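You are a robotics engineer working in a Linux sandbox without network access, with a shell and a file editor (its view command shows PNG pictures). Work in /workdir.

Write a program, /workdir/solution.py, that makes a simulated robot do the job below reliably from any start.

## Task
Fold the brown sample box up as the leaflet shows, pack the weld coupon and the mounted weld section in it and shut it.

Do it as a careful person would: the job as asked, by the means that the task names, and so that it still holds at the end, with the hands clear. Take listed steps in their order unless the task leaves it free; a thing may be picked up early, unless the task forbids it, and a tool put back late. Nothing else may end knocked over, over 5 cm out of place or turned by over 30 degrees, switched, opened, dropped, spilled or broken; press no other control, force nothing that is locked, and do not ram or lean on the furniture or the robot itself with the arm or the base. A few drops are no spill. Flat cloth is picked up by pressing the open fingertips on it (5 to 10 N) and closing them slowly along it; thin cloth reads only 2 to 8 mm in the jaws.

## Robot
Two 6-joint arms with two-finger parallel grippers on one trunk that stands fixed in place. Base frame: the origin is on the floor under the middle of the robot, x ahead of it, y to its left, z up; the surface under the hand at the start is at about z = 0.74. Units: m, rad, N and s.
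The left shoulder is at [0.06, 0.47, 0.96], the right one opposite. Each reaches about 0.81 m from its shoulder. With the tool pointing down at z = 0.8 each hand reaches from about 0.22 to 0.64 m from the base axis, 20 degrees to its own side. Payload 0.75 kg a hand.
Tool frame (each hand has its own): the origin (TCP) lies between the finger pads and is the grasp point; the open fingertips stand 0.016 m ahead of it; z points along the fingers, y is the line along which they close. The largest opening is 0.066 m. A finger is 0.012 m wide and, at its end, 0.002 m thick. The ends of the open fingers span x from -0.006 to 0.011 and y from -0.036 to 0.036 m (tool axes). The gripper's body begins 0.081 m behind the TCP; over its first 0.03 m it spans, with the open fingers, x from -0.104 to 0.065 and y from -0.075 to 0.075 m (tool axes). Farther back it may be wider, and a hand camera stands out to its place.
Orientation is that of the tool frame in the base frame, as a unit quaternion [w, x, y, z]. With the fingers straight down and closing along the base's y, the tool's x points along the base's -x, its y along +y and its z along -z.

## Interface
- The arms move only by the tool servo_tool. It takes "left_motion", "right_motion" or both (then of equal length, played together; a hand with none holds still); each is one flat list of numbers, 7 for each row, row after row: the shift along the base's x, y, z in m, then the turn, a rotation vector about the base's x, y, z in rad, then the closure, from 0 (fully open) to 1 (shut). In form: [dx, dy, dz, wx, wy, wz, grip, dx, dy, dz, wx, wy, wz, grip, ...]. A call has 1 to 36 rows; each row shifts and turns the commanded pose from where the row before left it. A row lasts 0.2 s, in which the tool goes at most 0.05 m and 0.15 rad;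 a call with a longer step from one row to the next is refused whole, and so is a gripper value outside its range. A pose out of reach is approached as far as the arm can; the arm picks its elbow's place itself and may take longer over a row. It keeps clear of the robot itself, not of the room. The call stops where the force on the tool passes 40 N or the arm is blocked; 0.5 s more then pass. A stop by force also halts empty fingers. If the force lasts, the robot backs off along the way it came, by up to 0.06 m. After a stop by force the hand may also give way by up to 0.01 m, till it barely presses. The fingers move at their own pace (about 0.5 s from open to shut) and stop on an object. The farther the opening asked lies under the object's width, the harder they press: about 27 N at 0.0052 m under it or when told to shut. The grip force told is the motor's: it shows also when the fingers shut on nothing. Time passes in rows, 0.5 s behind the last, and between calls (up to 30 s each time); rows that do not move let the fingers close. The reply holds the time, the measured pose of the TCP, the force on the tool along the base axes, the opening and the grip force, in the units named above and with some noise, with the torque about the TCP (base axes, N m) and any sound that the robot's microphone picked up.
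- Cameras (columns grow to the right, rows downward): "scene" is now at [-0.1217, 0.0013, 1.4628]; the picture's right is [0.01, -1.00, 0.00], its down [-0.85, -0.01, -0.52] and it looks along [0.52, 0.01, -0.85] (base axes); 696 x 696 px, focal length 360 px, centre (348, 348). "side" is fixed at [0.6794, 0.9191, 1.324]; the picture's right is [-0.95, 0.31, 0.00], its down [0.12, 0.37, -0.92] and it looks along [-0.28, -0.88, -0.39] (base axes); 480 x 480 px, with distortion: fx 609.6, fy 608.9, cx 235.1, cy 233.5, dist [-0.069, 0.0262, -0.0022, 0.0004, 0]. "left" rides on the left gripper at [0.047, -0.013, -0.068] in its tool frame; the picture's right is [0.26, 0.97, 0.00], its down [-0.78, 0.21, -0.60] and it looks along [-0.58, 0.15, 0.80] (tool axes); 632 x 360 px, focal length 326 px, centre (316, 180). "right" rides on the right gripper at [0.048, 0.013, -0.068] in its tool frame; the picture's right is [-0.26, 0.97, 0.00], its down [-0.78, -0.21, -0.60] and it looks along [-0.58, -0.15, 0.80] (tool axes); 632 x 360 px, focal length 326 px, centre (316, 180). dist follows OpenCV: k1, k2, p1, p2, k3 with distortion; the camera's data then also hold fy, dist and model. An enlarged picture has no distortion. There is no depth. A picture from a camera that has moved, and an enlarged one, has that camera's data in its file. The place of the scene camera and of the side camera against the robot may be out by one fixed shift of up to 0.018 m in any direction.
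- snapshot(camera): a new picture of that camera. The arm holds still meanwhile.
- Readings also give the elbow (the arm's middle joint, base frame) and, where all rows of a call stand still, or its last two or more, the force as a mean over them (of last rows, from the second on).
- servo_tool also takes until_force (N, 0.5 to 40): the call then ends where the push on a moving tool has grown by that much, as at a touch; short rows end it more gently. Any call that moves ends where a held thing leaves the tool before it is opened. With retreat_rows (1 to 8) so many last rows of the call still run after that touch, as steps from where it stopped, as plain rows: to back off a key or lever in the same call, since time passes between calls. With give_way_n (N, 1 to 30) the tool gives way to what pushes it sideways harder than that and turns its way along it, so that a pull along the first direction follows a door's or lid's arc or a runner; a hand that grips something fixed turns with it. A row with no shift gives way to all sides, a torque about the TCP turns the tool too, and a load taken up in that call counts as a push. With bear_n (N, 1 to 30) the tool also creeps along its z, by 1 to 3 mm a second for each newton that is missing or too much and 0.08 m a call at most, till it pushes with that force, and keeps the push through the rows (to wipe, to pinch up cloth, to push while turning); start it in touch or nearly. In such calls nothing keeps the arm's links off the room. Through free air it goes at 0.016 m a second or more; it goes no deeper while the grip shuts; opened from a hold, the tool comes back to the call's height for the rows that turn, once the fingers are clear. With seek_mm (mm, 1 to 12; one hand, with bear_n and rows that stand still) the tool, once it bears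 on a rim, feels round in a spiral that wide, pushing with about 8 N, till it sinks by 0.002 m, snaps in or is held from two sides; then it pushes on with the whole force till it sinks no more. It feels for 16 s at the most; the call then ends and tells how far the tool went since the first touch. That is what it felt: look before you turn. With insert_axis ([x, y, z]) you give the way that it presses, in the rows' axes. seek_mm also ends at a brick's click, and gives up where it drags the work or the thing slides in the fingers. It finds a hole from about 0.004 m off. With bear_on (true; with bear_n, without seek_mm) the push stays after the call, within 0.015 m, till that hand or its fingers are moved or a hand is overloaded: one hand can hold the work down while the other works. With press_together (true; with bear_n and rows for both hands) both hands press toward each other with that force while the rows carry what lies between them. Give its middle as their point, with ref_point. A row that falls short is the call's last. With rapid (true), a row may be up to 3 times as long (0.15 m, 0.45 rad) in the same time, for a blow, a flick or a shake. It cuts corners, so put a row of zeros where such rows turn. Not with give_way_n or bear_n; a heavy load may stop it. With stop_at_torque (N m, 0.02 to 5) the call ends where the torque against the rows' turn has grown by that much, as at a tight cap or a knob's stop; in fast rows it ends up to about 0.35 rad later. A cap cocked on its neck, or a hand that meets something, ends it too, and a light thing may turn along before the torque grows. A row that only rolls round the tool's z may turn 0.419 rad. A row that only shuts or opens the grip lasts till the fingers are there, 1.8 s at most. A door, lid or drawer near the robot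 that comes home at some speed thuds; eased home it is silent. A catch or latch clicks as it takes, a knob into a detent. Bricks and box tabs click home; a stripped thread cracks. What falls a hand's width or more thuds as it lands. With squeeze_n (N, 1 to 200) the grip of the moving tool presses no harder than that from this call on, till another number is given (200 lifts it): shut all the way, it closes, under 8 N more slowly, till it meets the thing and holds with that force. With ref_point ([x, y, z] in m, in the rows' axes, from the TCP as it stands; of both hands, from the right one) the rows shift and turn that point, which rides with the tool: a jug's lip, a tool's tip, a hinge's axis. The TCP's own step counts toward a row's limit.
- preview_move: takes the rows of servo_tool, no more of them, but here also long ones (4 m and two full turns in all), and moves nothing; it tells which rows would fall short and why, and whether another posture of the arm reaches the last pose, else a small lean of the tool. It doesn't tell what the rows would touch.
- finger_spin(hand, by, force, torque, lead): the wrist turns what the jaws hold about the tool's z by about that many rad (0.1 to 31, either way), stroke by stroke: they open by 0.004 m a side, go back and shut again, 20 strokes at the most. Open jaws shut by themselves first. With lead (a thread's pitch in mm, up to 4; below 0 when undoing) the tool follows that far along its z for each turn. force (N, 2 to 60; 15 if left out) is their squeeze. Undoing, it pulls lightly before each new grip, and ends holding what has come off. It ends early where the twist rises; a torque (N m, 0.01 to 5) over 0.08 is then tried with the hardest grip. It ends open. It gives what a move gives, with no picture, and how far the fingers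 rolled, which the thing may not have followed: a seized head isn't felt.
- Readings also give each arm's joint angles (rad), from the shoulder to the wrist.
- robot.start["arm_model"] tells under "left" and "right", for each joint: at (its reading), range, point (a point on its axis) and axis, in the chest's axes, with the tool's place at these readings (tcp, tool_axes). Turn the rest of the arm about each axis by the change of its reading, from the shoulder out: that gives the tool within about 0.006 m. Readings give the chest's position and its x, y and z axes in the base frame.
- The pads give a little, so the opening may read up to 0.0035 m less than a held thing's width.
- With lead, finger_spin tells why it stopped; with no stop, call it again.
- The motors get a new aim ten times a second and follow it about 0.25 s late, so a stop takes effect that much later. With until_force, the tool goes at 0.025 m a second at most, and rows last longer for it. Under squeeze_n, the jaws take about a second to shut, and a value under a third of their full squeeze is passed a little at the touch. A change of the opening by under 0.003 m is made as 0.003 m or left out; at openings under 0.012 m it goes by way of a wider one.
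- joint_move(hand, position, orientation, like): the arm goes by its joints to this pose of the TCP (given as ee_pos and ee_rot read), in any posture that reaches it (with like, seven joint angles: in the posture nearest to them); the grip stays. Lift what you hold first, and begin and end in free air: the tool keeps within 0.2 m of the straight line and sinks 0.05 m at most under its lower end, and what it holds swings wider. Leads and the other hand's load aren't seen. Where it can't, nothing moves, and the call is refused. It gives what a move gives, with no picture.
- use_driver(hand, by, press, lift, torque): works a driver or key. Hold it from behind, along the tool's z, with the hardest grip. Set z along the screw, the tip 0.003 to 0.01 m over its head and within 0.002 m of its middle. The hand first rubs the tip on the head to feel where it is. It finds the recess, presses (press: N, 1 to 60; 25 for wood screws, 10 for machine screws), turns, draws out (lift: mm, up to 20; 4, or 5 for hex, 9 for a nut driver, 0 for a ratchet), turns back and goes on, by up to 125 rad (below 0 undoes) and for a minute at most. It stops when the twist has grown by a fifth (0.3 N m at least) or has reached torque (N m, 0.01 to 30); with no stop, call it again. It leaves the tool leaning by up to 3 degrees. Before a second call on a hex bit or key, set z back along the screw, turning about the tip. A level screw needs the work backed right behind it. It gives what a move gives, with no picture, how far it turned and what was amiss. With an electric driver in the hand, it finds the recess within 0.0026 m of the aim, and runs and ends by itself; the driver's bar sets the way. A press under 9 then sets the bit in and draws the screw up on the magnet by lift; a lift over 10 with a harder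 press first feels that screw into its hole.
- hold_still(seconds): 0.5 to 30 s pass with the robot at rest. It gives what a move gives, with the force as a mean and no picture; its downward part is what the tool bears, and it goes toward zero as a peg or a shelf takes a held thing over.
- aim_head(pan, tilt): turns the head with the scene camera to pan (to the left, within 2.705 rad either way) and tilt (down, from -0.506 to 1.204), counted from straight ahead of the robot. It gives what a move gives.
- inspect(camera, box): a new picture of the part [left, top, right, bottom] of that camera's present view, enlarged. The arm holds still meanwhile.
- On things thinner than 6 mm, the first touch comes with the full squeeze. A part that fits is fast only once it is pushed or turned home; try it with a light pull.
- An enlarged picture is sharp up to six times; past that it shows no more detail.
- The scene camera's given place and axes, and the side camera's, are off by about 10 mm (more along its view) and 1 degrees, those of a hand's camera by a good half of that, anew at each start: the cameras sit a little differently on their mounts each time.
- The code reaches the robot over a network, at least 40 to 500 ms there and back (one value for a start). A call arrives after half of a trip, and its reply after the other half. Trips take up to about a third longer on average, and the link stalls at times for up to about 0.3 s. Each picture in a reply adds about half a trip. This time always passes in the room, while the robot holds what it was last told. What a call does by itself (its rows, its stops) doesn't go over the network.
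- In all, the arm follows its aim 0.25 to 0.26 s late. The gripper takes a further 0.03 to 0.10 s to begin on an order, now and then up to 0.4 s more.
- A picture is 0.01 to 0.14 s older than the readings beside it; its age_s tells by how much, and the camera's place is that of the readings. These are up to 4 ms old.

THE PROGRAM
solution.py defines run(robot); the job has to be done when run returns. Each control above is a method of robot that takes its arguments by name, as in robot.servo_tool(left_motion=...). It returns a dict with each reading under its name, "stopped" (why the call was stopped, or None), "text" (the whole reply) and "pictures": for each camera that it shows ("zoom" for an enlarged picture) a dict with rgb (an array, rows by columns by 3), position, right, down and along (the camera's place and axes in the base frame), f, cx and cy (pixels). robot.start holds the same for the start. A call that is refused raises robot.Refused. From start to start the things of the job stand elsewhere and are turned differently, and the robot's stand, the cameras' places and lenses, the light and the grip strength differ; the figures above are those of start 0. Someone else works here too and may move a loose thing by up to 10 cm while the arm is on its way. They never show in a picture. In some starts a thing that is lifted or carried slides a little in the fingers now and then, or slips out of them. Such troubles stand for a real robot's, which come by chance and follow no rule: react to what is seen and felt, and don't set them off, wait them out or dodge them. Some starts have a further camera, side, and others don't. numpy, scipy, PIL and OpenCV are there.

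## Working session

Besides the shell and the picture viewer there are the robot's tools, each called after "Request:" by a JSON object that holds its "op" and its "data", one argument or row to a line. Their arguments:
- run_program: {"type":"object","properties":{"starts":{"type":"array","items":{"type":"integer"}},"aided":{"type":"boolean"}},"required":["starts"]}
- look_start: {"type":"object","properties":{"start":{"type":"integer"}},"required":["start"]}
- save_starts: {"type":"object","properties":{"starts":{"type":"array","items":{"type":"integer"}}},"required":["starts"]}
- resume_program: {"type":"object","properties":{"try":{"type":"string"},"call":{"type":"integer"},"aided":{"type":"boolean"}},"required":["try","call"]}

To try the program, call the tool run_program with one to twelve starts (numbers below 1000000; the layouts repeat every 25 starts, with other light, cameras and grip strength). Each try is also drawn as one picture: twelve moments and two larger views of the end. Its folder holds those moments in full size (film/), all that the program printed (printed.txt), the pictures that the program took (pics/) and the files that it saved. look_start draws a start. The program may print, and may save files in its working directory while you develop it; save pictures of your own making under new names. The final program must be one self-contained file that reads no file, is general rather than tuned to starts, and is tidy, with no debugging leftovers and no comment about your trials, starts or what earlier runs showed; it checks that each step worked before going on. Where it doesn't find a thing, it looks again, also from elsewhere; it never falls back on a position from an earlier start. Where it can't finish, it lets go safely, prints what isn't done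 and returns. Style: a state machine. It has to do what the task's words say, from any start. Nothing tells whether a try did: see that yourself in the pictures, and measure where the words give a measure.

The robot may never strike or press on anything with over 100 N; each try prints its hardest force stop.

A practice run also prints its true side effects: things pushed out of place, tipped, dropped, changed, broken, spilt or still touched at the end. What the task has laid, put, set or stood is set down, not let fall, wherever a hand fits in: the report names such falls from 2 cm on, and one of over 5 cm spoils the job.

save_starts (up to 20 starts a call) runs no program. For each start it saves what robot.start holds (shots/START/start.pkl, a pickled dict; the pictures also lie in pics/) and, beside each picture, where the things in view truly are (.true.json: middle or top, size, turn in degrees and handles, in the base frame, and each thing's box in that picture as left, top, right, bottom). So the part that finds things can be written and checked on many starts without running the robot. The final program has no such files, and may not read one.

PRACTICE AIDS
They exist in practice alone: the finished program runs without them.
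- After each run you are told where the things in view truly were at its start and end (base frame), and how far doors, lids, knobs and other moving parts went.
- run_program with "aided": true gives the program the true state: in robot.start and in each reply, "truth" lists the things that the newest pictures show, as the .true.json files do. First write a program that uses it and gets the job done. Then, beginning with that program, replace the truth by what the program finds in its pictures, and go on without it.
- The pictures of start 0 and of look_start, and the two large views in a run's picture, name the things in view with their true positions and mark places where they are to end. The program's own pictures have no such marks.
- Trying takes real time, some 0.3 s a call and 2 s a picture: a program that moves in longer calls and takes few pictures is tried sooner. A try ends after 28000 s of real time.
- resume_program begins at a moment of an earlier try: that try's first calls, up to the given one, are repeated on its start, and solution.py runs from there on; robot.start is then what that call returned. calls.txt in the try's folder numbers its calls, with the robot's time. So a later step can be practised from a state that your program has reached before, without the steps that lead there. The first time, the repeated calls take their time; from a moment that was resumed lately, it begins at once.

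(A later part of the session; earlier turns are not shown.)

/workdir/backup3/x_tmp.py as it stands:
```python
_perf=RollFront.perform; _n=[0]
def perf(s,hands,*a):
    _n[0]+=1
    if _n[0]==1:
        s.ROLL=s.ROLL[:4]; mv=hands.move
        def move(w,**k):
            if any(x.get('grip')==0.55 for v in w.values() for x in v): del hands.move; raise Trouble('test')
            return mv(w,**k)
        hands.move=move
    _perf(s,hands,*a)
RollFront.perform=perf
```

Request:
{"op": "run_program", "data": {
  "starts": [0,9,11,20],
  "aided": true
}}

```text
start 0: the program ran to its end; ended at 83 s after 69 calls; force stops 0; side effects: none; picture: runs/054_start0/film.png
truly, at the start (base frame, m): brown sample box middle [0.432, -0.221, 0.741], turned 137.0 degrees; weld coupon middle [0.432, 0.088, 0.749], turned -180.0 degrees; brown sample box inside top [0.43, -0.223, 0.743], turned 137.0 degrees; mounted weld section middle [0.384, 0.005, 0.749], turned 178.0 degrees; sample box leaflet middle [0.556, -0.446, 0.873], turned -137.0 degrees; brown sample box back wall middle [0.359, -0.299, 0.741], turned to -0.0 degrees (shut 90.0, open 0.0); brown sample box left back ear middle [0.444, -0.377, 0.741], turned to 0.0 degrees (shut 90.0, open 0.0); brown sample box left side middle [0.516, -0.301, 0.741], turned to 0.0 degrees (shut 90.0, open 0.0); brown sample box lid middle [0.29, -0.372, 0.741], turned to 0.0 degrees (shut 90.0, open 0.0); brown sample box left lid wing middle [0.365, -0.446, 0.741], turned to 0.0 degrees (shut 90.0, open 0.0); brown sample box right front ear middle [0.421, -0.064, 0.741], turned to -0.0 degrees (shut 90.0, open 0.0); brown sample box right back ear middle [0.275, -0.219, 0.741], turned to 0.0 degrees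 (shut 90.0, open 0.0); brown sample box right side middle [0.347, -0.142, 0.741], turned to 0.0 degrees (shut 90.0, open 0.0); brown sample box right lid wing middle [0.211, -0.302, 0.741], turned to 0.0 degrees (shut 90.0, open 0.0); brown sample box front wall middle [0.504, -0.144, 0.741], turned to -0.0 degrees (shut 90.0, open 0.0); brown sample box left front ear middle [0.589, -0.222, 0.741], turned to -0.0 degrees (shut 90.0, open 0.0)
truly, at the end (base frame, m): brown sample box middle [0.432, -0.221, 0.741], turned 137.0 degrees; weld coupon middle [0.432, 0.088, 0.749], turned -180.0 degrees; brown sample box inside top [0.43, -0.223, 0.743], turned 137.0 degrees; mounted weld section middle [0.384, 0.005, 0.749], turned 178.0 degrees; brown sample box lid flap middle [0.225, -0.442, 0.741], turned to 0.0 degrees (shut 90.0, open 0.0); brown sample box lid middle [0.29, -0.372, 0.741], turned to 0.0 degrees (shut 90.0, open 0.0); brown sample box left lid wing middle [0.365, -0.446, 0.741], turned to 0.0 degrees (shut 90.0, open 0.0); brown sample box right lid wing middle [0.211, -0.302, 0.741], turned to 0.0 degrees (shut 90.0, open 0.0); brown sample box back wall middle [0.359, -0.299, 0.741], turned to -0.0 degrees (shut 90.0, open 0.0); brown sample box left back ear middle [0.444, -0.377, 0.741], turned to 0.0 degrees (shut 90.0, open 0.0); sample box leaflet middle [0.556, -0.446, 0.873], turned -137.0 degrees; brown sample box right back ear middle [0.275, -0.219, 0.741], turned to 0.0 degrees (shut 90.0, open 0.0); brown sample box left side middle [0.516, -0.301, 0.741], turned to 0.0 degrees (shut 90.0, open 0.0); brown sample box right side middle [0.347, -0.142, 0.741], turned to 0.0 degrees (shut 90.0, open 0.0)
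truly, parts that move: brown sample box back wall turns from 90 (shut) to 0 (open) degrees: -0 at the start, -0 to -0 on the way, -0 at the end; brown sample box left back ear turns from 90 (shut) to 0 (open) degrees: 0 at the start, 0 to 0 on the way, 0 at the end; brown sample box left side turns from 90 (shut) to 0 (open) degrees: 0 at the start, 0 to 0 on the way, 0 at the end; brown sample box lid turns from 90 (shut) to 0 (open) degrees: 0 at the start, 0 to 0 on the way, 0 at the end; brown sample box left lid wing turns from 90 (shut) to 0 (open) degrees: 0 at the start, 0 to 0 on the way, 0 at the end; brown sample box right front ear turns from 90 (shut) to 0 (open) degrees: -0 at the start, -0 to -0 on the way, -0 at the end; brown sample box right back ear turns from 90 (shut) to 0 (open) degrees: 0 at the start, 0 to 0 on the way, 0 at the end; brown sample box right side turns from 90 (shut) to 0 (open) degrees: 0 at the start, 0 to 0 on the way, 0 at the end

start 9: the program crashed; ended at 134 s after 67 calls; force stops 0; side effects: none; picture: runs/054_start9/film.png
truly, at the start (base frame, m): brown sample box middle [0.362, -0.177, 0.741], turned 164.0 degrees; weld coupon middle [0.517, 0.048, 0.749], turned 12.0 degrees; brown sample box inside top [0.361, -0.179, 0.743], turned 164.0 degrees; mounted weld section middle [0.67, 0.137, 0.749], turned 95.0 degrees; brown sample box left side middle [0.473, -0.209, 0.741], turned to 0.0 degrees (shut 90.0, open 0.0); brown sample box front wall middle [0.39, -0.076, 0.741], turned to -0.0 degrees (shut 90.0, open 0.0); brown sample box back wall middle [0.333, -0.279, 0.741], turned to -0.0 degrees (shut 90.0, open 0.0); brown sample box wall top middle [0.398, -0.049, 0.741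], turned to -0.0 degrees (shut 90.0, open 0.0); brown sample box left front ear middle [0.502, -0.105, 0.741], turned to -0.0 degrees (shut 90.0, open 0.0); brown sample box right side middle [0.25, -0.146, 0.741], turned to 0.0 degrees (shut 90.0, open 0.0); brown sample box left back ear middle [0.444, -0.31, 0.741], turned to 0.0 degrees (shut 90.0, open 0.0); brown sample box inner wall middle [0.405, -0.023, 0.741], turned to 0.0 degrees (shut 90.0, open 0.0); brown sample box right front ear middle [0.28, -0.042, 0.741], turned to -0.0 degrees (shut 90.0, open 0.0); brown sample box right back ear middle [0.222, -0.247, 0.741], turned to 0.0 degrees (shut 90.0, open 0.0); brown sample box lid middle [0.305, -0.376, 0.741], turned to 0.0 degrees (shut 90.0, open 0.0); brown sample box left lid wing middle [0.406, -0.407, 0.741], turned to 0.0 degrees (shut 90.0, open 0.0)
truly, at the end (base frame, m): brown sample box middle [0.362, -0.177, 0.741], turned 164.0 degrees; weld coupon middle [0.517, 0.048, 0.749], turned 12.0 degrees; brown sample box inside top [0.361, -0.179, 0.743], turned 164.0 degrees; mounted weld section middle [0.67, 0.137, 0.749], turned 95.0 degrees; brown sample box lid flap middle [0.279, -0.468, 0.741], turned to 0.0 degrees (shut 90.0, open 0.0); brown sample box lid middle [0.305, -0.376, 0.741], turned to 0.0 degrees (shut 90.0, open 0.0); brown sample box right lid wing middle [0.203, -0.35, 0.741], turned to 0.0 degrees (shut 90.0, open 0.0); brown sample box left lid wing middle [0.406, -0.407, 0.741], turned to 0.0 degrees (shut 90.0, open 0.0); brown sample box back wall middle [0.333, -0.279, 0.741], turned to -0.0 degrees (shut 90.0, open 0.0); brown sample box right back ear middle [0.222, -0.247, 0.741], turned to 0.0 degrees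 (shut 90.0, open 0.0); brown sample box left back ear middle [0.444, -0.31, 0.741], turned to 0.0 degrees (shut 90.0, open 0.0); brown sample box right side middle [0.25, -0.146, 0.741], turned to 0.0 degrees (shut 90.0, open 0.0); sample box leaflet middle [0.636, -0.428, 0.873], turned -141.0 degrees; brown sample box left side middle [0.473, -0.209, 0.741], turned to 0.0 degrees (shut 90.0, open 0.0)
truly, parts that move: brown sample box left side turns from 90 (shut) to 0 (open) degrees: 0 at the start, 0 to 0 on the way, 0 at the end; brown sample box front wall turns from 90 (shut) to 0 (open) degrees: -0 at the start, -0 to -0 on the way, -0 at the end; brown sample box back wall turns from 90 (shut) to 0 (open) degrees: -0 at the start, -0 to -0 on the way, -0 at the end; brown sample box wall top turns from 90 (shut) to 0 (open) degrees: -0 at the start, -0 to -0 on the way, -0 at the end; brown sample box left front ear turns from 90 (shut) to 0 (open) degrees: -0 at the start, -0 to -0 on the way, -0 at the end; brown sample box right side turns from 90 (shut) to 0 (open) degrees: 0 at the start, 0 to 0 on the way, 0 at the end; brown sample box left back ear turns from 90 (shut) to 0 (open) degrees: 0 at the start, 0 to 0 on the way, 0 at the end; brown sample box inner wall turns from 90 (shut) to 0 (open) degrees: 0 at the start, 0 to 0 on the way, 0 at the end
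Traceback (most recent call last):
  File "solution.py", line 2503, in run
    Packer(Spy(robot)).run()
    ~~~~~~~~~~~~~~~~~~~~~~^^
  File "solution.py", line 2244, in run
    state = state()
  File "solution.py", line 2541, in look
    n=_look(s)
  File "solution.py", line 2321, in look
    self.job, self.items = None, self.eyes.find_items(self.box, self.place, self.fixtures, {**self.items, **carried})
                                 ~~~~~~~~~~~~~~~~~~~~^^^^^^^^^^^^^^^^^^^^^^^^^^^^^^^^^^^^^^^^^^^^^^^^^^^^^^^^^^^^^^^^
  File "solution.py", line 2527, in find_items
    items=_fi(s,box,place,room,known); _show(s,items,known)
                                       ~~~~~^^^^^^^^^^^^^^^
  File "solution.py", line 2525, in _show
    print('  item',r.n,n,pl(i.place),'in'*(i.base>TABLE),e)
                                     ~~~~^^~~~~~~~~~~~~~
TypeError: can't multiply sequence by non-int of type 'numpy.bool'

start 11: the program crashed; ended at 138 s after 66 calls; force stops 0; side effects: none; picture: runs/054_start11/film.png
truly, at the start (base frame, m): brown sample box middle [0.435, 0.037, 0.741], turned 165.0 degrees; weld coupon middle [0.573, 0.251, 0.749], turned -176.0 degrees; brown sample box inside top [0.434, 0.035, 0.743], turned 165.0 degrees; mounted weld section middle [0.345, 0.286, 0.749], turned -17.0 degrees; brown sample box right back ear middle [0.296, -0.035, 0.741], turned to 0.0 degrees (shut 90.0, open 0.0); brown sample box back wall middle [0.408, -0.066, 0.741], turned to -0.0 degrees (shut 90.0, open 0.0); brown sample box right side middle [0.323, 0.066, 0.741], turned to 0.0 degrees (shut 90.0, open 0.0); brown sample box right lid wing middle [0.279, -0.139, 0.741], turned to 0.0 degrees (shut 90.0, open 0.0); brown sample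 box lid middle [0.382, -0.163, 0.741], turned to 0.0 degrees (shut 90.0, open 0.0); brown sample box left back ear middle [0.519, -0.095, 0.741], turned to 0.0 degrees (shut 90.0, open 0.0); brown sample box right front ear middle [0.351, 0.17, 0.741], turned to -0.0 degrees (shut 90.0, open 0.0); brown sample box left lid wing middle [0.483, -0.193, 0.741], turned to 0.0 degrees (shut 90.0, open 0.0); brown sample box inner wall middle [0.476, 0.191, 0.741], turned to 0.0 degrees (shut 90.0, open 0.0); brown sample box left side middle [0.547, 0.007, 0.741], turned to 0.0 degrees (shut 90.0, open 0.0); brown sample box lid flap middle [0.357, -0.255, 0.741], turned to 0.0 degrees (shut 90.0, open 0.0); brown sample box front wall middle [0.462, 0.139, 0.741], turned to -0.0 degrees (shut 90.0, open 0.0)
truly, at the end (base frame, m): brown sample box middle [0.435, 0.037, 0.741], turned 165.0 degrees; weld coupon middle [0.573, 0.251, 0.749], turned -176.0 degrees; brown sample box inside top [0.434, 0.035, 0.743], turned 165.0 degrees; mounted weld section middle [0.345, 0.286, 0.749], turned -17.0 degrees; brown sample box lid flap middle [0.357, -0.255, 0.741], turned to 0.0 degrees (shut 90.0, open 0.0); brown sample box right front ear middle [0.351, 0.17, 0.741], turned to -0.0 degrees (shut 90.0, open 0.0); brown sample box right lid wing middle [0.279, -0.139, 0.741], turned to 0.0 degrees (shut 90.0, open 0.0); brown sample box lid middle [0.382, -0.163, 0.741], turned to 0.0 degrees (shut 90.0, open 0.0); brown sample box left lid wing middle [0.483, -0.193, 0.741], turned to 0.0 degrees (shut 90.0, open 0.0); brown sample box inner wall middle [0.476, 0.191, 0.741], turned to 0.0 degrees (shut 90.0, open 0.0); brown sample box wall top middle [0.469, 0.165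, 0.741], turned to -0.0 degrees (shut 90.0, open 0.0); brown sample box front wall middle [0.462, 0.139, 0.741], turned to -0.0 degrees (shut 90.0, open 0.0)
truly, parts that move: brown sample box right back ear turns from 90 (shut) to 0 (open) degrees: 0 at the start, 0 to 0 on the way, 0 at the end; brown sample box back wall turns from 90 (shut) to 0 (open) degrees: -0 at the start, -0 to -0 on the way, -0 at the end; brown sample box right side turns from 90 (shut) to 0 (open) degrees: 0 at the start, 0 to 0 on the way, 0 at the end; brown sample box right lid wing turns from 90 (shut) to 0 (open) degrees: 0 at the start, 0 to 0 on the way, 0 at the end; brown sample box lid turns from 90 (shut) to 0 (open) degrees: 0 at the start, 0 to 0 on the way, 0 at the end; brown sample box left back ear turns from 90 (shut) to 0 (open) degrees: 0 at the start, 0 to 0 on the way, 0 at the end; brown sample box right front ear turns from 90 (shut) to 0 (open) degrees: -0 at the start, -0 to -0 on the way, -0 at the end; brown sample box left lid wing turns from 90 (shut) to 0 (open) degrees: 0 at the start, 0 to 0 on the way, 0 at the end
Traceback (most recent call last):
  File "solution.py", line 2503, in run
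    Packer(Spy(robot)).run()
    ~~~~~~~~~~~~~~~~~~~~~~^^
  File "solution.py", line 2244, in run
    state = state()
  File "solution.py", line 2541, in look
    n=_look(s)
  File "solution.py", line 2321, in look
    self.job, self.items = None, self.eyes.find_items(self.box, self.place, self.fixtures, {**self.items, **carried})
                                 ~~~~~~~~~~~~~~~~~~~~^^^^^^^^^^^^^^^^^^^^^^^^^^^^^^^^^^^^^^^^^^^^^^^^^^^^^^^^^^^^^^^^
  File "solution.py", line 2527, in find_items
    items=_fi(s,box,place,room,known); _show(s,items,known)
                                       ~~~~~^^^^^^^^^^^^^^^
  File "solution.py", line 2525, in _show
    print('  item',r.n,n,pl(i.place),'in'*(i.base>TABLE),e)
                                     ~~~~^^~~~~~~~~~~~~~
TypeError: can't multiply sequence by non-int of type 'numpy.bool'

start 20: the program crashed; ended at 130 s after 66 calls; force stops 0; side effects: none; picture: runs/054_start20/film.png
truly, at the start (base frame, m): brown sample box middle [0.378, -0.14, 0.741], turned 128.0 degrees; weld coupon middle [0.557, 0.194, 0.749], turned 22.0 degrees; brown sample box inside top [0.377, -0.141, 0.743], turned 128.0 degrees; mounted weld section middle [0.592, 0.088, 0.749], turned 29.0 degrees; brown sample box right front ear middle [0.391, 0.018, 0.741], turned to -0.0 degrees (shut 90.0, open 0.0); brown sample box right side middle [0.307, -0.048, 0.741], turned to 0.0 degrees (shut 90.0, open 0.0); brown sample box back wall middle [0.295, -0.205, 0.741], turned to -0.0 degrees (shut 90.0, open 0.0); brown sample box right back ear middle [0.224, -0.113, 0.741], turned to 0.0 degrees (shut 90.0, open 0.0); brown sample box front wall middle [0.461, -0.075, 0.741], turned to -0.0 degrees (shut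 90.0, open 0.0); brown sample box left side middle [0.449, -0.231, 0.741], turned to 0.0 degrees (shut 90.0, open 0.0); brown sample box wall top middle [0.483, -0.058, 0.741], turned to -0.0 degrees (shut 90.0, open 0.0); brown sample box left back ear middle [0.366, -0.295, 0.741], turned to 0.0 degrees (shut 90.0, open 0.0); brown sample box lid middle [0.215, -0.267, 0.741], turned to 0.0 degrees (shut 90.0, open 0.0); brown sample box inner wall middle [0.504, -0.041, 0.741], turned to 0.0 degrees (shut 90.0, open 0.0); brown sample box right lid wing middle [0.148, -0.185, 0.741], turned to 0.0 degrees (shut 90.0, open 0.0); brown sample box left front ear middle [0.534, -0.165, 0.741], turned to -0.0 degrees (shut 90.0, open 0.0)
truly, at the end (base frame, m): brown sample box middle [0.378, -0.14, 0.741], turned 128.0 degrees; weld coupon middle [0.557, 0.194, 0.749], turned 22.0 degrees; brown sample box inside top [0.377, -0.141, 0.743], turned 128.0 degrees; mounted weld section middle [0.592, 0.088, 0.749], turned 29.0 degrees; brown sample box left lid wing middle [0.278, -0.352, 0.741], turned to 0.0 degrees (shut 90.0, open 0.0); brown sample box left back ear middle [0.366, -0.295, 0.741], turned to 0.0 degrees (shut 90.0, open 0.0); brown sample box lid flap middle [0.14, -0.326, 0.741], turned to 0.0 degrees (shut 90.0, open 0.0); brown sample box lid middle [0.215, -0.267, 0.741], turned to 0.0 degrees (shut 90.0, open 0.0); brown sample box back wall middle [0.295, -0.205, 0.741], turned to -0.0 degrees (shut 90.0, open 0.0); brown sample box left side middle [0.449, -0.231, 0.741], turned to 0.0 degrees (shut 90.0, open 0.0); brown sample box right lid wing middle [0.148, -0.185, 0.741], turned to 0.0 degrees (shut 90.0, open 0.0); brown sample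 box right back ear middle [0.224, -0.113, 0.741], turned to 0.0 degrees (shut 90.0, open 0.0)
truly, parts that move: brown sample box right front ear turns from 90 (shut) to 0 (open) degrees: -0 at the start, -0 to -0 on the way, -0 at the end; brown sample box right side turns from 90 (shut) to 0 (open) degrees: 0 at the start, 0 to 0 on the way, 0 at the end; brown sample box back wall turns from 90 (shut) to 0 (open) degrees: -0 at the start, -0 to -0 on the way, -0 at the end; brown sample box right back ear turns from 90 (shut) to 0 (open) degrees: 0 at the start, 0 to 0 on the way, 0 at the end; brown sample box front wall turns from 90 (shut) to 0 (open) degrees: -0 at the start, -0 to -0 on the way, -0 at the end; brown sample box left side turns from 90 (shut) to 0 (open) degrees: 0 at the start, 0 to 0 on the way, 0 at the end; brown sample box wall top turns from 90 (shut) to 0 (open) degrees: -0 at the start, -0 to -0 on the way, -0 at the end; brown sample box left back ear turns from 90 (shut) to 0 (open) degrees: 0 at the start, 0 to 0 on the way, 0 at the end
Traceback (most recent call last):
  File "solution.py", line 2503, in run
    Packer(Spy(robot)).run()
    ~~~~~~~~~~~~~~~~~~~~~~^^
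  File "solution.py", line 2244, in run
    state = state()
  File "solution.py", line 2541, in look
    n=_look(s)
  File "solution.py", line 2321, in look
    self.job, self.items = None, self.eyes.find_items(self.box, self.place, self.fixtures, {**self.items, **carried})
                                 ~~~~~~~~~~~~~~~~~~~~^^^^^^^^^^^^^^^^^^^^^^^^^^^^^^^^^^^^^^^^^^^^^^^^^^^^^^^^^^^^^^^^
  File "solution.py", line 2527, in find_items
    items=_fi(s,box,place,room,known); _show(s,items,known)
                                       ~~~~~^^^^^^^^^^^^^^^
  File "solution.py", line 2525, in _show
    print('  item',r.n,n,pl(i.place),'in'*(i.base>TABLE),e)
                                     ~~~~^^~~~~~~~~~~~~~
TypeError: can't multiply sequence by non-int of type 'numpy.bool'
```

```bash
cd /workdir; ls dev; wc -l dev/[a-j]_*.py; cat runs/054_start0/out.txt | head -80; cat dev/x_cmp.py; cat dev/x_tmp.py
```

```text
a_geo.py
b_arm.py
base.py
c_plan.py
cal.py
d_ops.py
data.py
dbg.py
e13.py
e14.py
e15.py
e_see.py
ed.py
f_room.py
fake.py
fing.py
fk.sh
g_cal.py
h_box.py
i_eyes.py
j_main.py
kin.py
last.sh
lib.py
mk.sh
mkres.py
mont.py
old
out.txt
p1.py
p2.py
pnp.py
rooms.pkl
rooms2.pkl
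scan.py
sum.py
t_box.py
t_cal.py
t_chg.py
t_col.py
t_eyes.py
t_hov.py
t_item.py
t_mar.py
t_plan.py
t_room.py
t_v.py
t_v2.py
t_v3.py
tools.py
top.py
why.py
x_cmp.py
x_common.py
x_fake.py
x_resume.py
x_tmp.py
x_truth.py
   355 dev/a_geo.py
   186 dev/b_arm.py
   271 dev/c_plan.py
   651 dev/d_ops.py
   145 dev/e_see.py
   177 dev/f_room.py
   133 dev/g_cal.py
   128 dev/h_box.py
   154 dev/i_eyes.py
   232 dev/j_main.py
  2432 total
1 travel l[266 420 272] e[0 -1 -2] F[4 -1 3] | r[267 -421 272] e[0 0 -2] F[3 0 2] box=(432,-221,137.0,0) 
2 survey   
calibrate: the left hand cannot get a view of the blank
9 free l[583 -362 271] e[0 0 -1] F[-3 -2 2] | r[-1 243 272] e[0 1 0] F[-1 -2 1]  
10 leave l[583 -362 271] e[0 0 -1] F[-3 0 0] | r[-1 243 272] e[0 1 0] F[-1 -3 0]  
11 travel l[583 -363 273] e[1 0 -1] F[-1 -1 -2] | r[-2 244 274] e[0 1 0] F[-1 -1 -1]  
12 travel l[583 -363 274] e[1 0 0] F[-1 0 -2] | r[-2 243 274] e[0 1 0] F[0 -1 -1]  
13 survey   
calibrate: the left hand cannot get a view of the blank
20 free l[582 -365 275] e[0 0 1] F[-1 1 -2] | r[-2 241 275] e[0 0 1] F[-1 -1 -1]  
21 leave l[582 -365 275] e[0 0 1] F[-1 0 -1] | r[-2 241 275] e[0 0 1] F[-1 -1 -1]  
22 travel l[581 -366 275] e[-1 -1 1] F[2 1 -3] | r[-1 240 275] e[1 0 1] F[1 2 -2]  
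23 travel l[581 -366 275] e[-1 -1 1] F[3 1 -3] | r[-1 240 275] e[1 0 1] F[1 2 -2]  
24 survey   
calibrate: the left hand cannot get a view of the blank
31 free l[581 -362 276] e[0 0 1] F[1 1 -1] | r[-2 243 277] e[0 0 1] F[1 1 -1]  
32 leave l[581 -362 277] e[0 0 1] F[2 1 -2] | r[-2 243 277] e[0 -1 2] F[1 1 0]  
33 travel l[582 -362 276] e[-1 -1 2] F[-1 0 2] | r[-3 244 274] e[-1 0 0] F[0 1 -1]  
34 travel l[582 -361 275] e[0 -1 1] F[-1 -1 1] | r[-3 244 274] e[-1 -1 0] F[0 1 0]  
35 survey   
calibrate: the left hand cannot get a view of the blank
42 free l[583 -363 274] e[1 0 -1] F[1 0 0] | r[-3 242 274] e[0 0 0] F[1 0 0]  
43 leave l[583 -363 274] e[1 0 -1] F[0 -1 1] | r[-3 242 274] e[0 0 0] F[0 0 0]  
44 travel l[583 -363 271] e[0 0 -3] F[0 0 2] | r[-3 242 274] e[-1 -1 0] F[-3 -2 1]  
45 travel l[583 -363 271] e[1 1 -3] F[1 -1 0] | r[-2 242 274] e[-1 -1 0] F[-2 -3 2]  
46 survey   
calibrate: the left hand cannot get a view of the blank
53 free l[583 -364 270] e[0 0 -1] F[0 1 0] | r[-2 240 273] e[0 0 0] F[-1 -3 1]  
54 leave l[583 -364 270] e[1 0 -1] F[0 0 0] | r[-2 240 273] e[0 0 0] F[-2 -3 1]  
55 travel l[583 -364 272] e[1 1 -2] F[-1 -1 -3] | r[-1 241 274] e[1 1 0] F[-2 -3 2]  
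56 travel l[583 -364 272] e[1 1 -2] F[-1 1 -2] | r[-1 241 274] e[1 1 0] F[-2 -3 2]  
57 survey   
calibrate: the left hand cannot get a view of the blank
64 free l[582 -360 274] e[-1 0 1] F[-1 0 -1] | r[-1 246 273] e[0 0 -1] F[-2 -2 1]  
65 leave l[582 -360 274] e[-1 0 1] F[0 -1 -1] | r[-1 246 273] e[0 0 -1] F[-2 -2 1]  
66 travel l[582 -361 276] e[0 0 2] F[0 -1 -1] | r[-1 246 272] e[1 1 -2] F[2 2 -3]  
cannot go on: 'find the blank' has been tried 6 times
67 free l[582 -361 276] e[0 0 0] F[-1 0 -1] | r[-1 246 273] e[0 0 0] F[2 2 -1]  
68 leave l[582 -361 276] e[0 0 0] F[0 -1 -1] | r[-1 246 273] e[0 0 0] F[1 2 -2]  
69 travel l[581 -361 276] e[-1 0 2] F[2 1 0] | r[-3 243 274] e[-1 -1 0] F[2 3 -3]  
not done: fold the right side, fold the left side, fold the right front ear, fold the left front ear, fold the front wall, fold the inner wall, fold the right back ear, fold the left back ear, fold the right wing, fold the left wing, fold the flap, fold the back wall, pack the mounted weld section, pack the weld coupon, shut the box

_fb,_fi,_sc,_sk=Eyes.find_box,Eyes.find_items,Eyes.sees_change,Eyes.seek_items
def _gauge(s): return getattr(s,'gauge',None) if s.robot.T else None
def find_box(s,before,after,way,room):
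    r=s.robot; n=r.n
    try: b,P=_fb(s,before,after,way,room)
    finally: keep('box',n=r.n,wide=n+1,before=before.angles,after=after.angles,way=[tup(p) for p in way],T=dict(r.T))
    txt=' '.join(f'{SHORT[k]}={b.angles[k]:.0f}' for k in CREASES if abs(b.angles[k]-before.angles[k])>2.5)
    if _gauge(s):
        d=s.gauge.then(r.place()).of(P); A=r.angles()
        txt+=f' | err({d.p[0]*1000:.0f},{d.p[1]*1000:.0f},{deg(wrap(d.yaw)):.1f}) '+' '.join(f'{SHORT[k]}:{b.angles[k]:.0f}/{A[k]:.0f}' for k in A if abs(b.angles[k]-A[k])>4 and not held(b,k))
    print('  look',r.n,pl(P),'AGAIN'*(r.n-n>2),txt)
    keep('fit',n=r.n,angles=b.angles,place=tup(P))
    return b,P
def _show(s,items,known):
    r=s.robot
    for n,i in items.items():
        if i is not known.get(n):
            e=''
            if _gauge(s) and n in r.T:
                t=r.T[n]; d=s.gauge.then(Place(*t['centre'][:2],rad(t['yaw']))).of(i.place); e=f"err {np.hypot(*d.p[:2])*1000:.0f}mm {deg(wrap(2*d.yaw)/2)*(n==COUPON):.0f}d tilt {t['tilt']}"
            print('  item',r.n,n,pl(i.place),'in'*(i.base>TABLE),e)
def find_items(s,box,place,room,known):
    items=_fi(s,box,place,room,known); _show(s,items,known)
    for n in SIZES:
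        if n not in items: print('  item MISSING',n)
    return items
def seek_items(s,names,place,room):
    items=_sk(s,names,place,room); print('  seek',names,list(items)); _show(s,items,{}); return items
def sees_change(s,box,place,loose,room):
    moved=_sc(s,box,place,loose,room); r=s.robot; keep('hover',n=r.n,angles=box.angles,place=tup(place),T=dict(r.T))
    if moved: print('  MOVED',r.n)
    return moved
Eyes.find_box,Eyes.find_items,Eyes.sees_change,Eyes.seek_items=find_box,find_items,sees_change,seek_items

_look=Packer.look
def look(s):
    n=_look(s)
    if not hasattr(s,'sought'):
        s.sought=1; s.hands.work_at(s.place,s.box,s.room); s.eyes.seek_items(list(SIZES),s.place,s.fixtures)
    return n
Packer.look=look
```

```bash
cd /workdir/dev; cat i_eyes.py j_main.py
```

```text
# ---------------------------------------------------------------- looking

LOOKOUTS = ((0.27, 0.38), (0.45, 0.3), (0.45, 0.05), (0.28, 0.1))


class Eyes:
    """The cameras, and what has been learnt of their faults."""

    def __init__(self, hands):
        self.hands, self.robot = hands, hands.robot
        self.fault, self.wide, self.colours, self.overview, self.wrists = np.zeros(6), None, None, None, {}

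    def aim(self, pan, tilt):
        self.hands.update(self.robot.aim_head(pan=pan, tilt=tilt))
        self.fault, self.wide = np.zeros(6), View(self.robot.snapshot(camera="scene")["pictures"]["scene"])

    def picture(self, points, margin=0.0):
        """An enlarged picture of these points and their surroundings."""
        wide = self.wide.shifted(self.fault)
        uv = wide.project(points)
        half = min(np.ptp(uv, axis=0).max() / 2 + margin * wide.f / 0.9, wide.size.min() / 2 - 1)
        middle = np.clip((uv.min(0) + uv.max(0)) / 2, half, wide.size - half)
        return self.robot.inspect(camera="scene", box=[int(x) for x in (*(middle - half), *(middle + half))])["pictures"]["zoom"]

    def view(self, points, margin=0.0):
        return hide_robot(View(self.picture(points, margin)).shifted(self.fault), self.hands.arms)

    def sight_blank(self):
        """A sighting of the flat blank, and the estimate (as in `adjust`) that it leads to."""
        plane = Plane(self.view(NEARBY))
        self.colours = Colours([plane])
        places = find_blank(plane, self.colours)
        picture, found = self.picture(places[0].world(Box().cloud()), 0.05), []
        for place in places:
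            sighting = Sighting(View(picture))
            sighting.view.hidden = hide_robot(View(picture).shifted(self.fault), self.hands.arms).hidden
            x = np.r_[place.p[:2], place.yaw, self.fault, np.zeros(34)]
            sighting.measure(x, True)
            found.append((sighting, x))
        sighting, x = max(found, key=lambda pair: pair[0].fits)
        if sighting.fits < 0.7:
            raise Trouble("the flat blank is not to be seen")
        return sighting, adjust([sighting], x)

    def survey(self):
        """The blank's place and the room, as well as the scene camera alone can tell them."""
        x = self.sight_blank()[1]
        self.fault = x[3:9]
        return Place(*x[:3]), self.map_room(Place(*x[:3]))

    def map_room(self, place):
        view = self.view(NEARBY)
        score, leaflet = find_leaflet(Plane(view), self.colours)
        things = [leaflet.world(LEAFLET)] if score > 0.15 else []
        for corners in things:
            cover(view.hidden, view, corners)
        return Room(find_table(Plane(view), self.colours, place), [Solid(corners, 1) for corners in things])

    def tour(self, hand, place, room):
        """Sightings of the blank by one hand's camera."""
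        arm, shots = self.hands.arms[hand], []
        for joints in viewpoints(hand, place, room):
            self.hands.travel({hand: (joints, 0.0)})
            self.hands.wait(0.5)
            shots.append((self.robot.snapshot(camera=hand)["pictures"][hand], arm.reading))
        self.hands.home(hand)
        mask = finger_mask([picture for picture, _ in shots])
        mount = fit_mount(View(shots[0][0]), shots[0][1], mask)
        sightings = [Sighting(View(picture), hand, reading, mount) for picture, reading in shots]
        fingers = np.float32(cv2.dilate(mask[::2, ::2], np.ones((9, 9))))
        for sighting in sightings:
            sighting.view.hidden = fingers
        self.wrists[hand] = mount, fingers, Colours([Plane(sighting.view) for sighting in sightings])
        return sightings

    def calibrate(self, room):
        """Finds the faults of the scene camera and of both arms from many views of the blank; returns the blank's place."""
        first, x = self.sight_blank()
        self.hands.work_at(Place(*x[:3]), Box(), room)
        sightings = [first, *(sighting for hand in HANDS for sighting in self.tour(hand, Place(*x[:3]), room))]
        if Place(*self.sight_blank()[1][:3]).apart(Place(*x[:3])) > 0.005:
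            raise Trouble("the blank has been moved")
        for rough in (True, False):
            for sighting in sightings[1:]:
                sighting.measure(x, rough)
            x = adjust(sightings, x)
        agreed = Counter(s.hand for s in sightings if s.fits > 0.6 and np.linalg.norm(s.misses(x)) < 8)
        if min(agreed[hand] for hand in HANDS) < 4:
            raise Trouble("the cameras do not agree about the blank")
        self.fault = x[3:9]
        for hand, arm in self.hands.arms.items():
            arm.calibrate(faults_of(hand, x))
        return Place(*x[:3])

    def find_box(self, before, after, way, room):
        """The box's shape and place after a job that was to bring it from one shape to the other, and along this way."""
        self.overview = self.view(NEARBY)
        wide, (shapes, changed) = Fit(self.overview, self.colours, room), hypotheses(before, after)
        any_turn = [Place(*way[-1].p[:2], yaw) for yaw in rad(np.arange(0, 360, 5))]
        for guesses, changing in ((guesses_along(way), changed), (any_turn, CREASES)):
            starts = [(box, wide.search(box, guesses)) for box in shapes]
            close = Fit(self.view(np.vstack([place.world(box.cloud()) for box, place in starts]), 0.04), self.colours, room)
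            box, place = close.best(starts, changing)
            if close.agreement(box, place) > 0.72:
                return box, place
        raise Trouble("the box is not to be made out")

    def spot(self, name, view, colours, place, room, known=None, closer=None):
        """The item, if this view shows it. Unless it lies where it is known to, it is looked at more closely."""
        view = copy(view)
        for _ in range(3):
            score, at = find_item(name, view, colours, room)
            if score < 0.15:
                break
            rough = Item(name, at, TABLE + CARD * (abs(place.local(at.p)) < 0.085).all())
            if known and known.measured and cdist(rough.corners, known.corners).min(1).max() < 0.009:
                return known
            score, at = find_item(name, closer(rough.corners, 0.06) if closer else view, colours, room, rough)
            if score > 0.35:
                return Item(name, at, rough.base, True)
            view.hidden = cover(view.hidden.copy(), view, rough.corners)
        return None

    def find_items(self, box, place, room, known):
        """The items that the last overview shows, and those that it neither shows nor misses at their known places."""
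        items = {name: item for name, item in known.items() if not vacant(item, self.overview, self.colours, box.at(place))}
        for name in () if box.shut and len(items) == len(SIZES) else SIZES:
            items[name] = self.spot(name, self.overview, self.colours, place, room, items.get(name), self.view) or items.get(name)
        return {name: item for name, item in items.items() if item}

    def seek_items(self, names, place, room):
        """Looks for items with the hands' cameras, from several places above the table."""
        items = {}
        for hand, (x, y) in product(HANDS, LOOKOUTS):
            arm, (mount, fingers, colours) = self.hands.arms[hand], self.wrists[hand]
            joints = inverse(hand, np.array([x, y * np.sign(SHOULDER[hand][1]), TABLE + 0.27]), frame(-UP, np.array([0.0, 1.0, 0.0])))
            if len(items) < len(names) and self.hands.clearance(hand, [joints], 0.0) > 0.04:
                self.hands.travel({hand: (joints, 0.0)})
                self.hands.wait(0.5)
                view = View(self.robot.snapshot(camera=hand)["pictures"][hand])
                view.p, view.R, view.hidden = arm.p + arm.R @ mount[0], arm.R @ mount[1], fingers
                found = (self.spot(name, view, colours, place, room) for name in names if name not in items)
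                items.update({item.name: item for item in found if item})
            if (x, y) == LOOKOUTS[-1]:
                self.hands.home(hand)
        return items

    def sees_change(self, box, place, items, room):
        """Whether the box or one of these items is no longer where it was."""
        view = self.view(NEARBY)
        return (any(vacant(item, view, self.colours, box.at(place)) for item in items)
                or Fit(view, self.colours, room).strayed(box, place))


# ---------------------------------------------------------------- the state machine

def folding(box, name, top, hold=8):
    if box.angles[name] >= 50:
        return Crimp(box, name, top, hold)
    return FoldOver(box, name, top, hold) if box.angles["lid"] >= 16 or PANELS[name].parent == "lid" else RaiseLid(box)


def both(part, least, job, *arguments):
    return [(f"{side} {part}", least, job, (f"{side} {part}", *arguments)) for side in ("right", "left")]


# The leaflet's folds. Those of a stage may come in any order: the crease, the least angle that will do, the job and its arguments.
STAGES = (both("side", 74, folding, 146),
          both("front ear", 72, FoldEar, 160),
          [("front wall", 28, folding, ("front wall", 88, 3))],
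          [("inner wall", 76, RollFront, ())],
          both("back ear", 72, FoldEar, 160),
          [*both("wing", 87, folding, 157), ("flap", 48, folding, ("flap", 120, 4))],
          [("back wall", 13, CreaseBack, ())])
HEAD_AIMS = ((0.0, 0.95), (-0.25, 0.85), (0.25, 1.05))
EASY, HARD, TRIES, DOUBT = 2.0, 4.5, 6, 15


class Stuck(Exception):
    """The job cannot be finished."""


class Packer:
    """Each state is a method that returns the next one."""

    def __init__(self, robot):
        self.hands = Hands(robot)
        self.eyes, self.tries = Eyes(self.hands), Counter()
        self.fixtures, self.box, self.place, self.items, self.folded = Room(), Box(), None, {}, set()
        self.job, self.plan, self.goal, self.calibrated = None, None, None, False

    def run(self):
        state = self.survey
        while state:
            try:
                state = state()
            except (Trouble, self.hands.robot.Refused) as trouble:
                print(f"{state.__name__}: {trouble}")
                state = self.recover
            except Stuck as reason:
                print(f"cannot go on: {reason}")
                state = self.give_up

    def count(self, what, most=TRIES):
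        self.tries[what] += 1
        if self.tries[what] > most:
            raise Stuck(f"'{what}' has been tried {most} times")

    @property
    def loose(self):
        return [item for item in self.items.values() if item.base == TABLE]

    @property
    def room(self):
        return Room(self.fixtures.edges, self.fixtures.things[1:] + [item.solid for item in self.loose])

    @property
    def missing(self):
        return [name for name in SIZES if name not in self.items]

    @property
    def unpacked(self):
        return [name for name in SIZES if name in self.missing or not self.items[name].stowed(self.place)]

    def open_stages(self):
        """The folds that are still to be made. One that was good before has to have opened beyond doubt."""
        stages = [[(name, job, arguments) for name, least, job, arguments in stage
                   if self.box.angles[name] < least - DOUBT * (name in self.folded) or name == "inner wall"]
                  for stage in STAGES[4 * self.box.rolled:]]
        self.folded = set(CREASES) - {name for stage in stages for name, *_ in stage}
        return [] if self.box.shut else [stage for stage in stages if stage]

    def open_jobs(self):
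        """The jobs that may come next."""
        for stage in self.open_stages():
            return [job(self.box, *arguments) for _, job, arguments in stage]
        if self.unpacked:
            return [packing(self.loaded(set(SIZES) - {name}), self.items[name]) for name in self.unpacked if name in self.items][:1]
        return [Shut(self.box)]

    def loaded(self, names):
        inside = [item for name, item in self.items.items() if name in names and item.base > TABLE]
        return Box(self.box.angles, [self.place.local(item.solid.points) for item in inside])

    def search(self, jobs, room, limit):
        """The best place to which the box can be slid for one of these jobs: its cost, the way there and the job."""
        routes, best = Routes(room, self.box, self.place), (np.inf, None, None)
        for bound in np.unique(np.minimum(limit, (2.4, 3.4, 5, WORST))):
            for job in jobs:
                cost, goal = job.best_place(room, routes.places(), min(bound, best[0]))
                if goal:
                    best = (cost, routes.way_to(goal), job)
            if best[1]:
                break
        return best

    def survey(self):
        self.count("find the blank")
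        self.hands.home()
        self.eyes.aim(*HEAD_AIMS[(self.tries["find the blank"] - 1) % len(HEAD_AIMS)])
        self.place, self.fixtures = self.eyes.survey()
        return self.calibrate

    def calibrate(self):
        self.place = self.eyes.calibrate(self.fixtures)
        self.fixtures, self.calibrated = self.eyes.map_room(self.place), True
        return self.look

    def look(self):
        job, old = self.job, self.place
        self.box, self.place = self.eyes.find_box(self.box, job.outcome if job else self.box, job.way if job else [old], self.fixtures)
        carried = {name: Item(name, self.place.then(old.of(item.place)), item.base) for name, item in self.items.items() if item.base > TABLE}
        self.job, self.items = None, self.eyes.find_items(self.box, self.place, self.fixtures, {**self.items, **carried})
        self.box = self.loaded(SIZES)
        if self.missing and self.tries["find the items"] < 2:
            return self.seek
        return self.move if self.goal and self.place.apart(self.goal) > 0.03 else self.choose

    def seek(self):
        self.count("find the items")
        self.hands.work_at(self.place, self.box, self.room)
        self.items.update(self.eyes.seek_items(self.missing, self.place, self.fixtures))
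        return self.look

    def choose(self):
        if self.box.shut:
            return self.finish
        jobs, room, self.goal = self.open_jobs(), self.room, None
        if not jobs:
            return self.seek
        self.job, self.plan = min(((job, job.plan(room, self.place)) for job in jobs), key=lambda pair: pair[1].cost)
        here = self.plan.cost - 0.5 * self.tries["new place"]
        if here > EASY and self.tries["new place"] < 5:
            cost, way, _ = self.search(jobs, room, min(here, WORST))
            if min(cost, here) > HARD and self.loose:
                _, freed, job = self.search(jobs, self.fixtures, min(cost, here, WORST + 1) - 1)
                if freed and self.plan_parking(freed, job):
                    return self.work
            if way:
                self.tries["new place"] += 1
                self.job, self.goal, self.tries["slide"] = None, way[-1], 0
                return self.move
        if not self.plan.hand:
            raise Stuck(f"the hands cannot reach the box for '{self.job.name}'")
        self.count(self.job.name)
        self.tries["new place"] = 0
        return self.work

    def plan_parking(self, way, job):
        """Plans to set aside the item that is most in the way of this move and this job."""
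        swept = thinned(np.vstack([way[-1].world(job.sweep), *(place.world(self.box.cloud()) for place in way)]) * [1, 1, 0], 0.02)

        def distance(point):
            return np.linalg.norm(swept[:, :2] - point[:2], axis=1).min()

        for item in sorted(self.loose, key=lambda item: distance(item.place.p)):
            room, spots = self.room.without(item.solid), []
            for x, y in product(np.arange(0.3, 0.7, 0.04), np.arange(-0.48, 0.5, 0.04)):
                at = np.array([[x, y, TABLE + 0.01]])
                if room.inside(at) > 0.055 and room.gap(at) > 0.075 and distance(at[0]) > max(0.08, distance(item.place.p) + 0.03):
                    spots.append((np.linalg.norm(at[0, :2] - item.place.p[:2]) + 8 * max(0, 0.22 - distance(at[0])), x, y))
            targets = [(self.place.of(Place(x, y, item.place.yaw + rad(swing))), cost + abs(swing) / 200)
                       for cost, x, y in sorted(spots)[:30] for swing in (0, 45, -45)]
            if targets and self.tries["park " + item.name] < 4:
                parking = Transfer(self.box, item, targets, TABLE)
                plan = parking.plan(self.room, self.place)
                if plan.hand:
                    self.tries["park " + item.name] += 1
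                    self.job, self.plan = parking, plan
                    return True
        return False

    def move(self):
        self.tries["slide"] += 1
        job, self.plan = sliding(self.box, self.room, Routes(self.room, self.box, self.place).way_to(self.goal))
        if not self.plan.hand or self.tries["slide"] > TRIES:
            return self.choose
        self.job = job
        return self.work

    def work(self):
        hands, job, plan = self.hands, self.job, self.plan
        job.way = job.way or [self.place]
        hands.work_at(self.place, self.box, job.room(self.room))
        hands.hover(plan.strokes)
        if self.tries["things moved"] < 3 and self.eyes.sees_change(self.box, self.place, self.loose, self.fixtures):
            self.tries.update({"things moved": 1, job.name: -1})
            self.job = None
        else:
            self.tries["things moved"] = 0
            try:
                job.perform(hands, plan.hand, plan.worker, plan.holder)
                if isinstance(job, Transfer):
                    self.items[job.name] = plan.target
            except Trouble as trouble:
                print(f"{job.name}: {trouble}")
                job.give_up(hands, plan)
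            hands.work_at(job.way[-1], job.outcome, job.room(self.room))
        hands.leave(*plan.strokes)
        return self.look

    def recover(self):
        self.count("recover", 12)
        self.hands.free()
        return self.look if self.calibrated else self.survey

    def finish(self):
        self.hands.wait(10)
        self.box, self.place = self.eyes.find_box(self.box, self.box, [self.place], self.fixtures)
        if not self.box.shut:
            return self.look
        if self.unpacked:
            raise Stuck("an item lies outside the shut box")
        print("done: the box is folded, packed and shut")

    def give_up(self):
        with suppress(Trouble, self.hands.robot.Refused):
            self.hands.free()
        undone = [f"fold the {name}" for stage in self.open_stages() for name, *_ in stage] + [f"pack the {name}" for name in self.unpacked]
        print("not done:", ", ".join(undone + ["shut the box"] * (not self.box.shut)))


def run(robot):
    Packer(robot).run()
```

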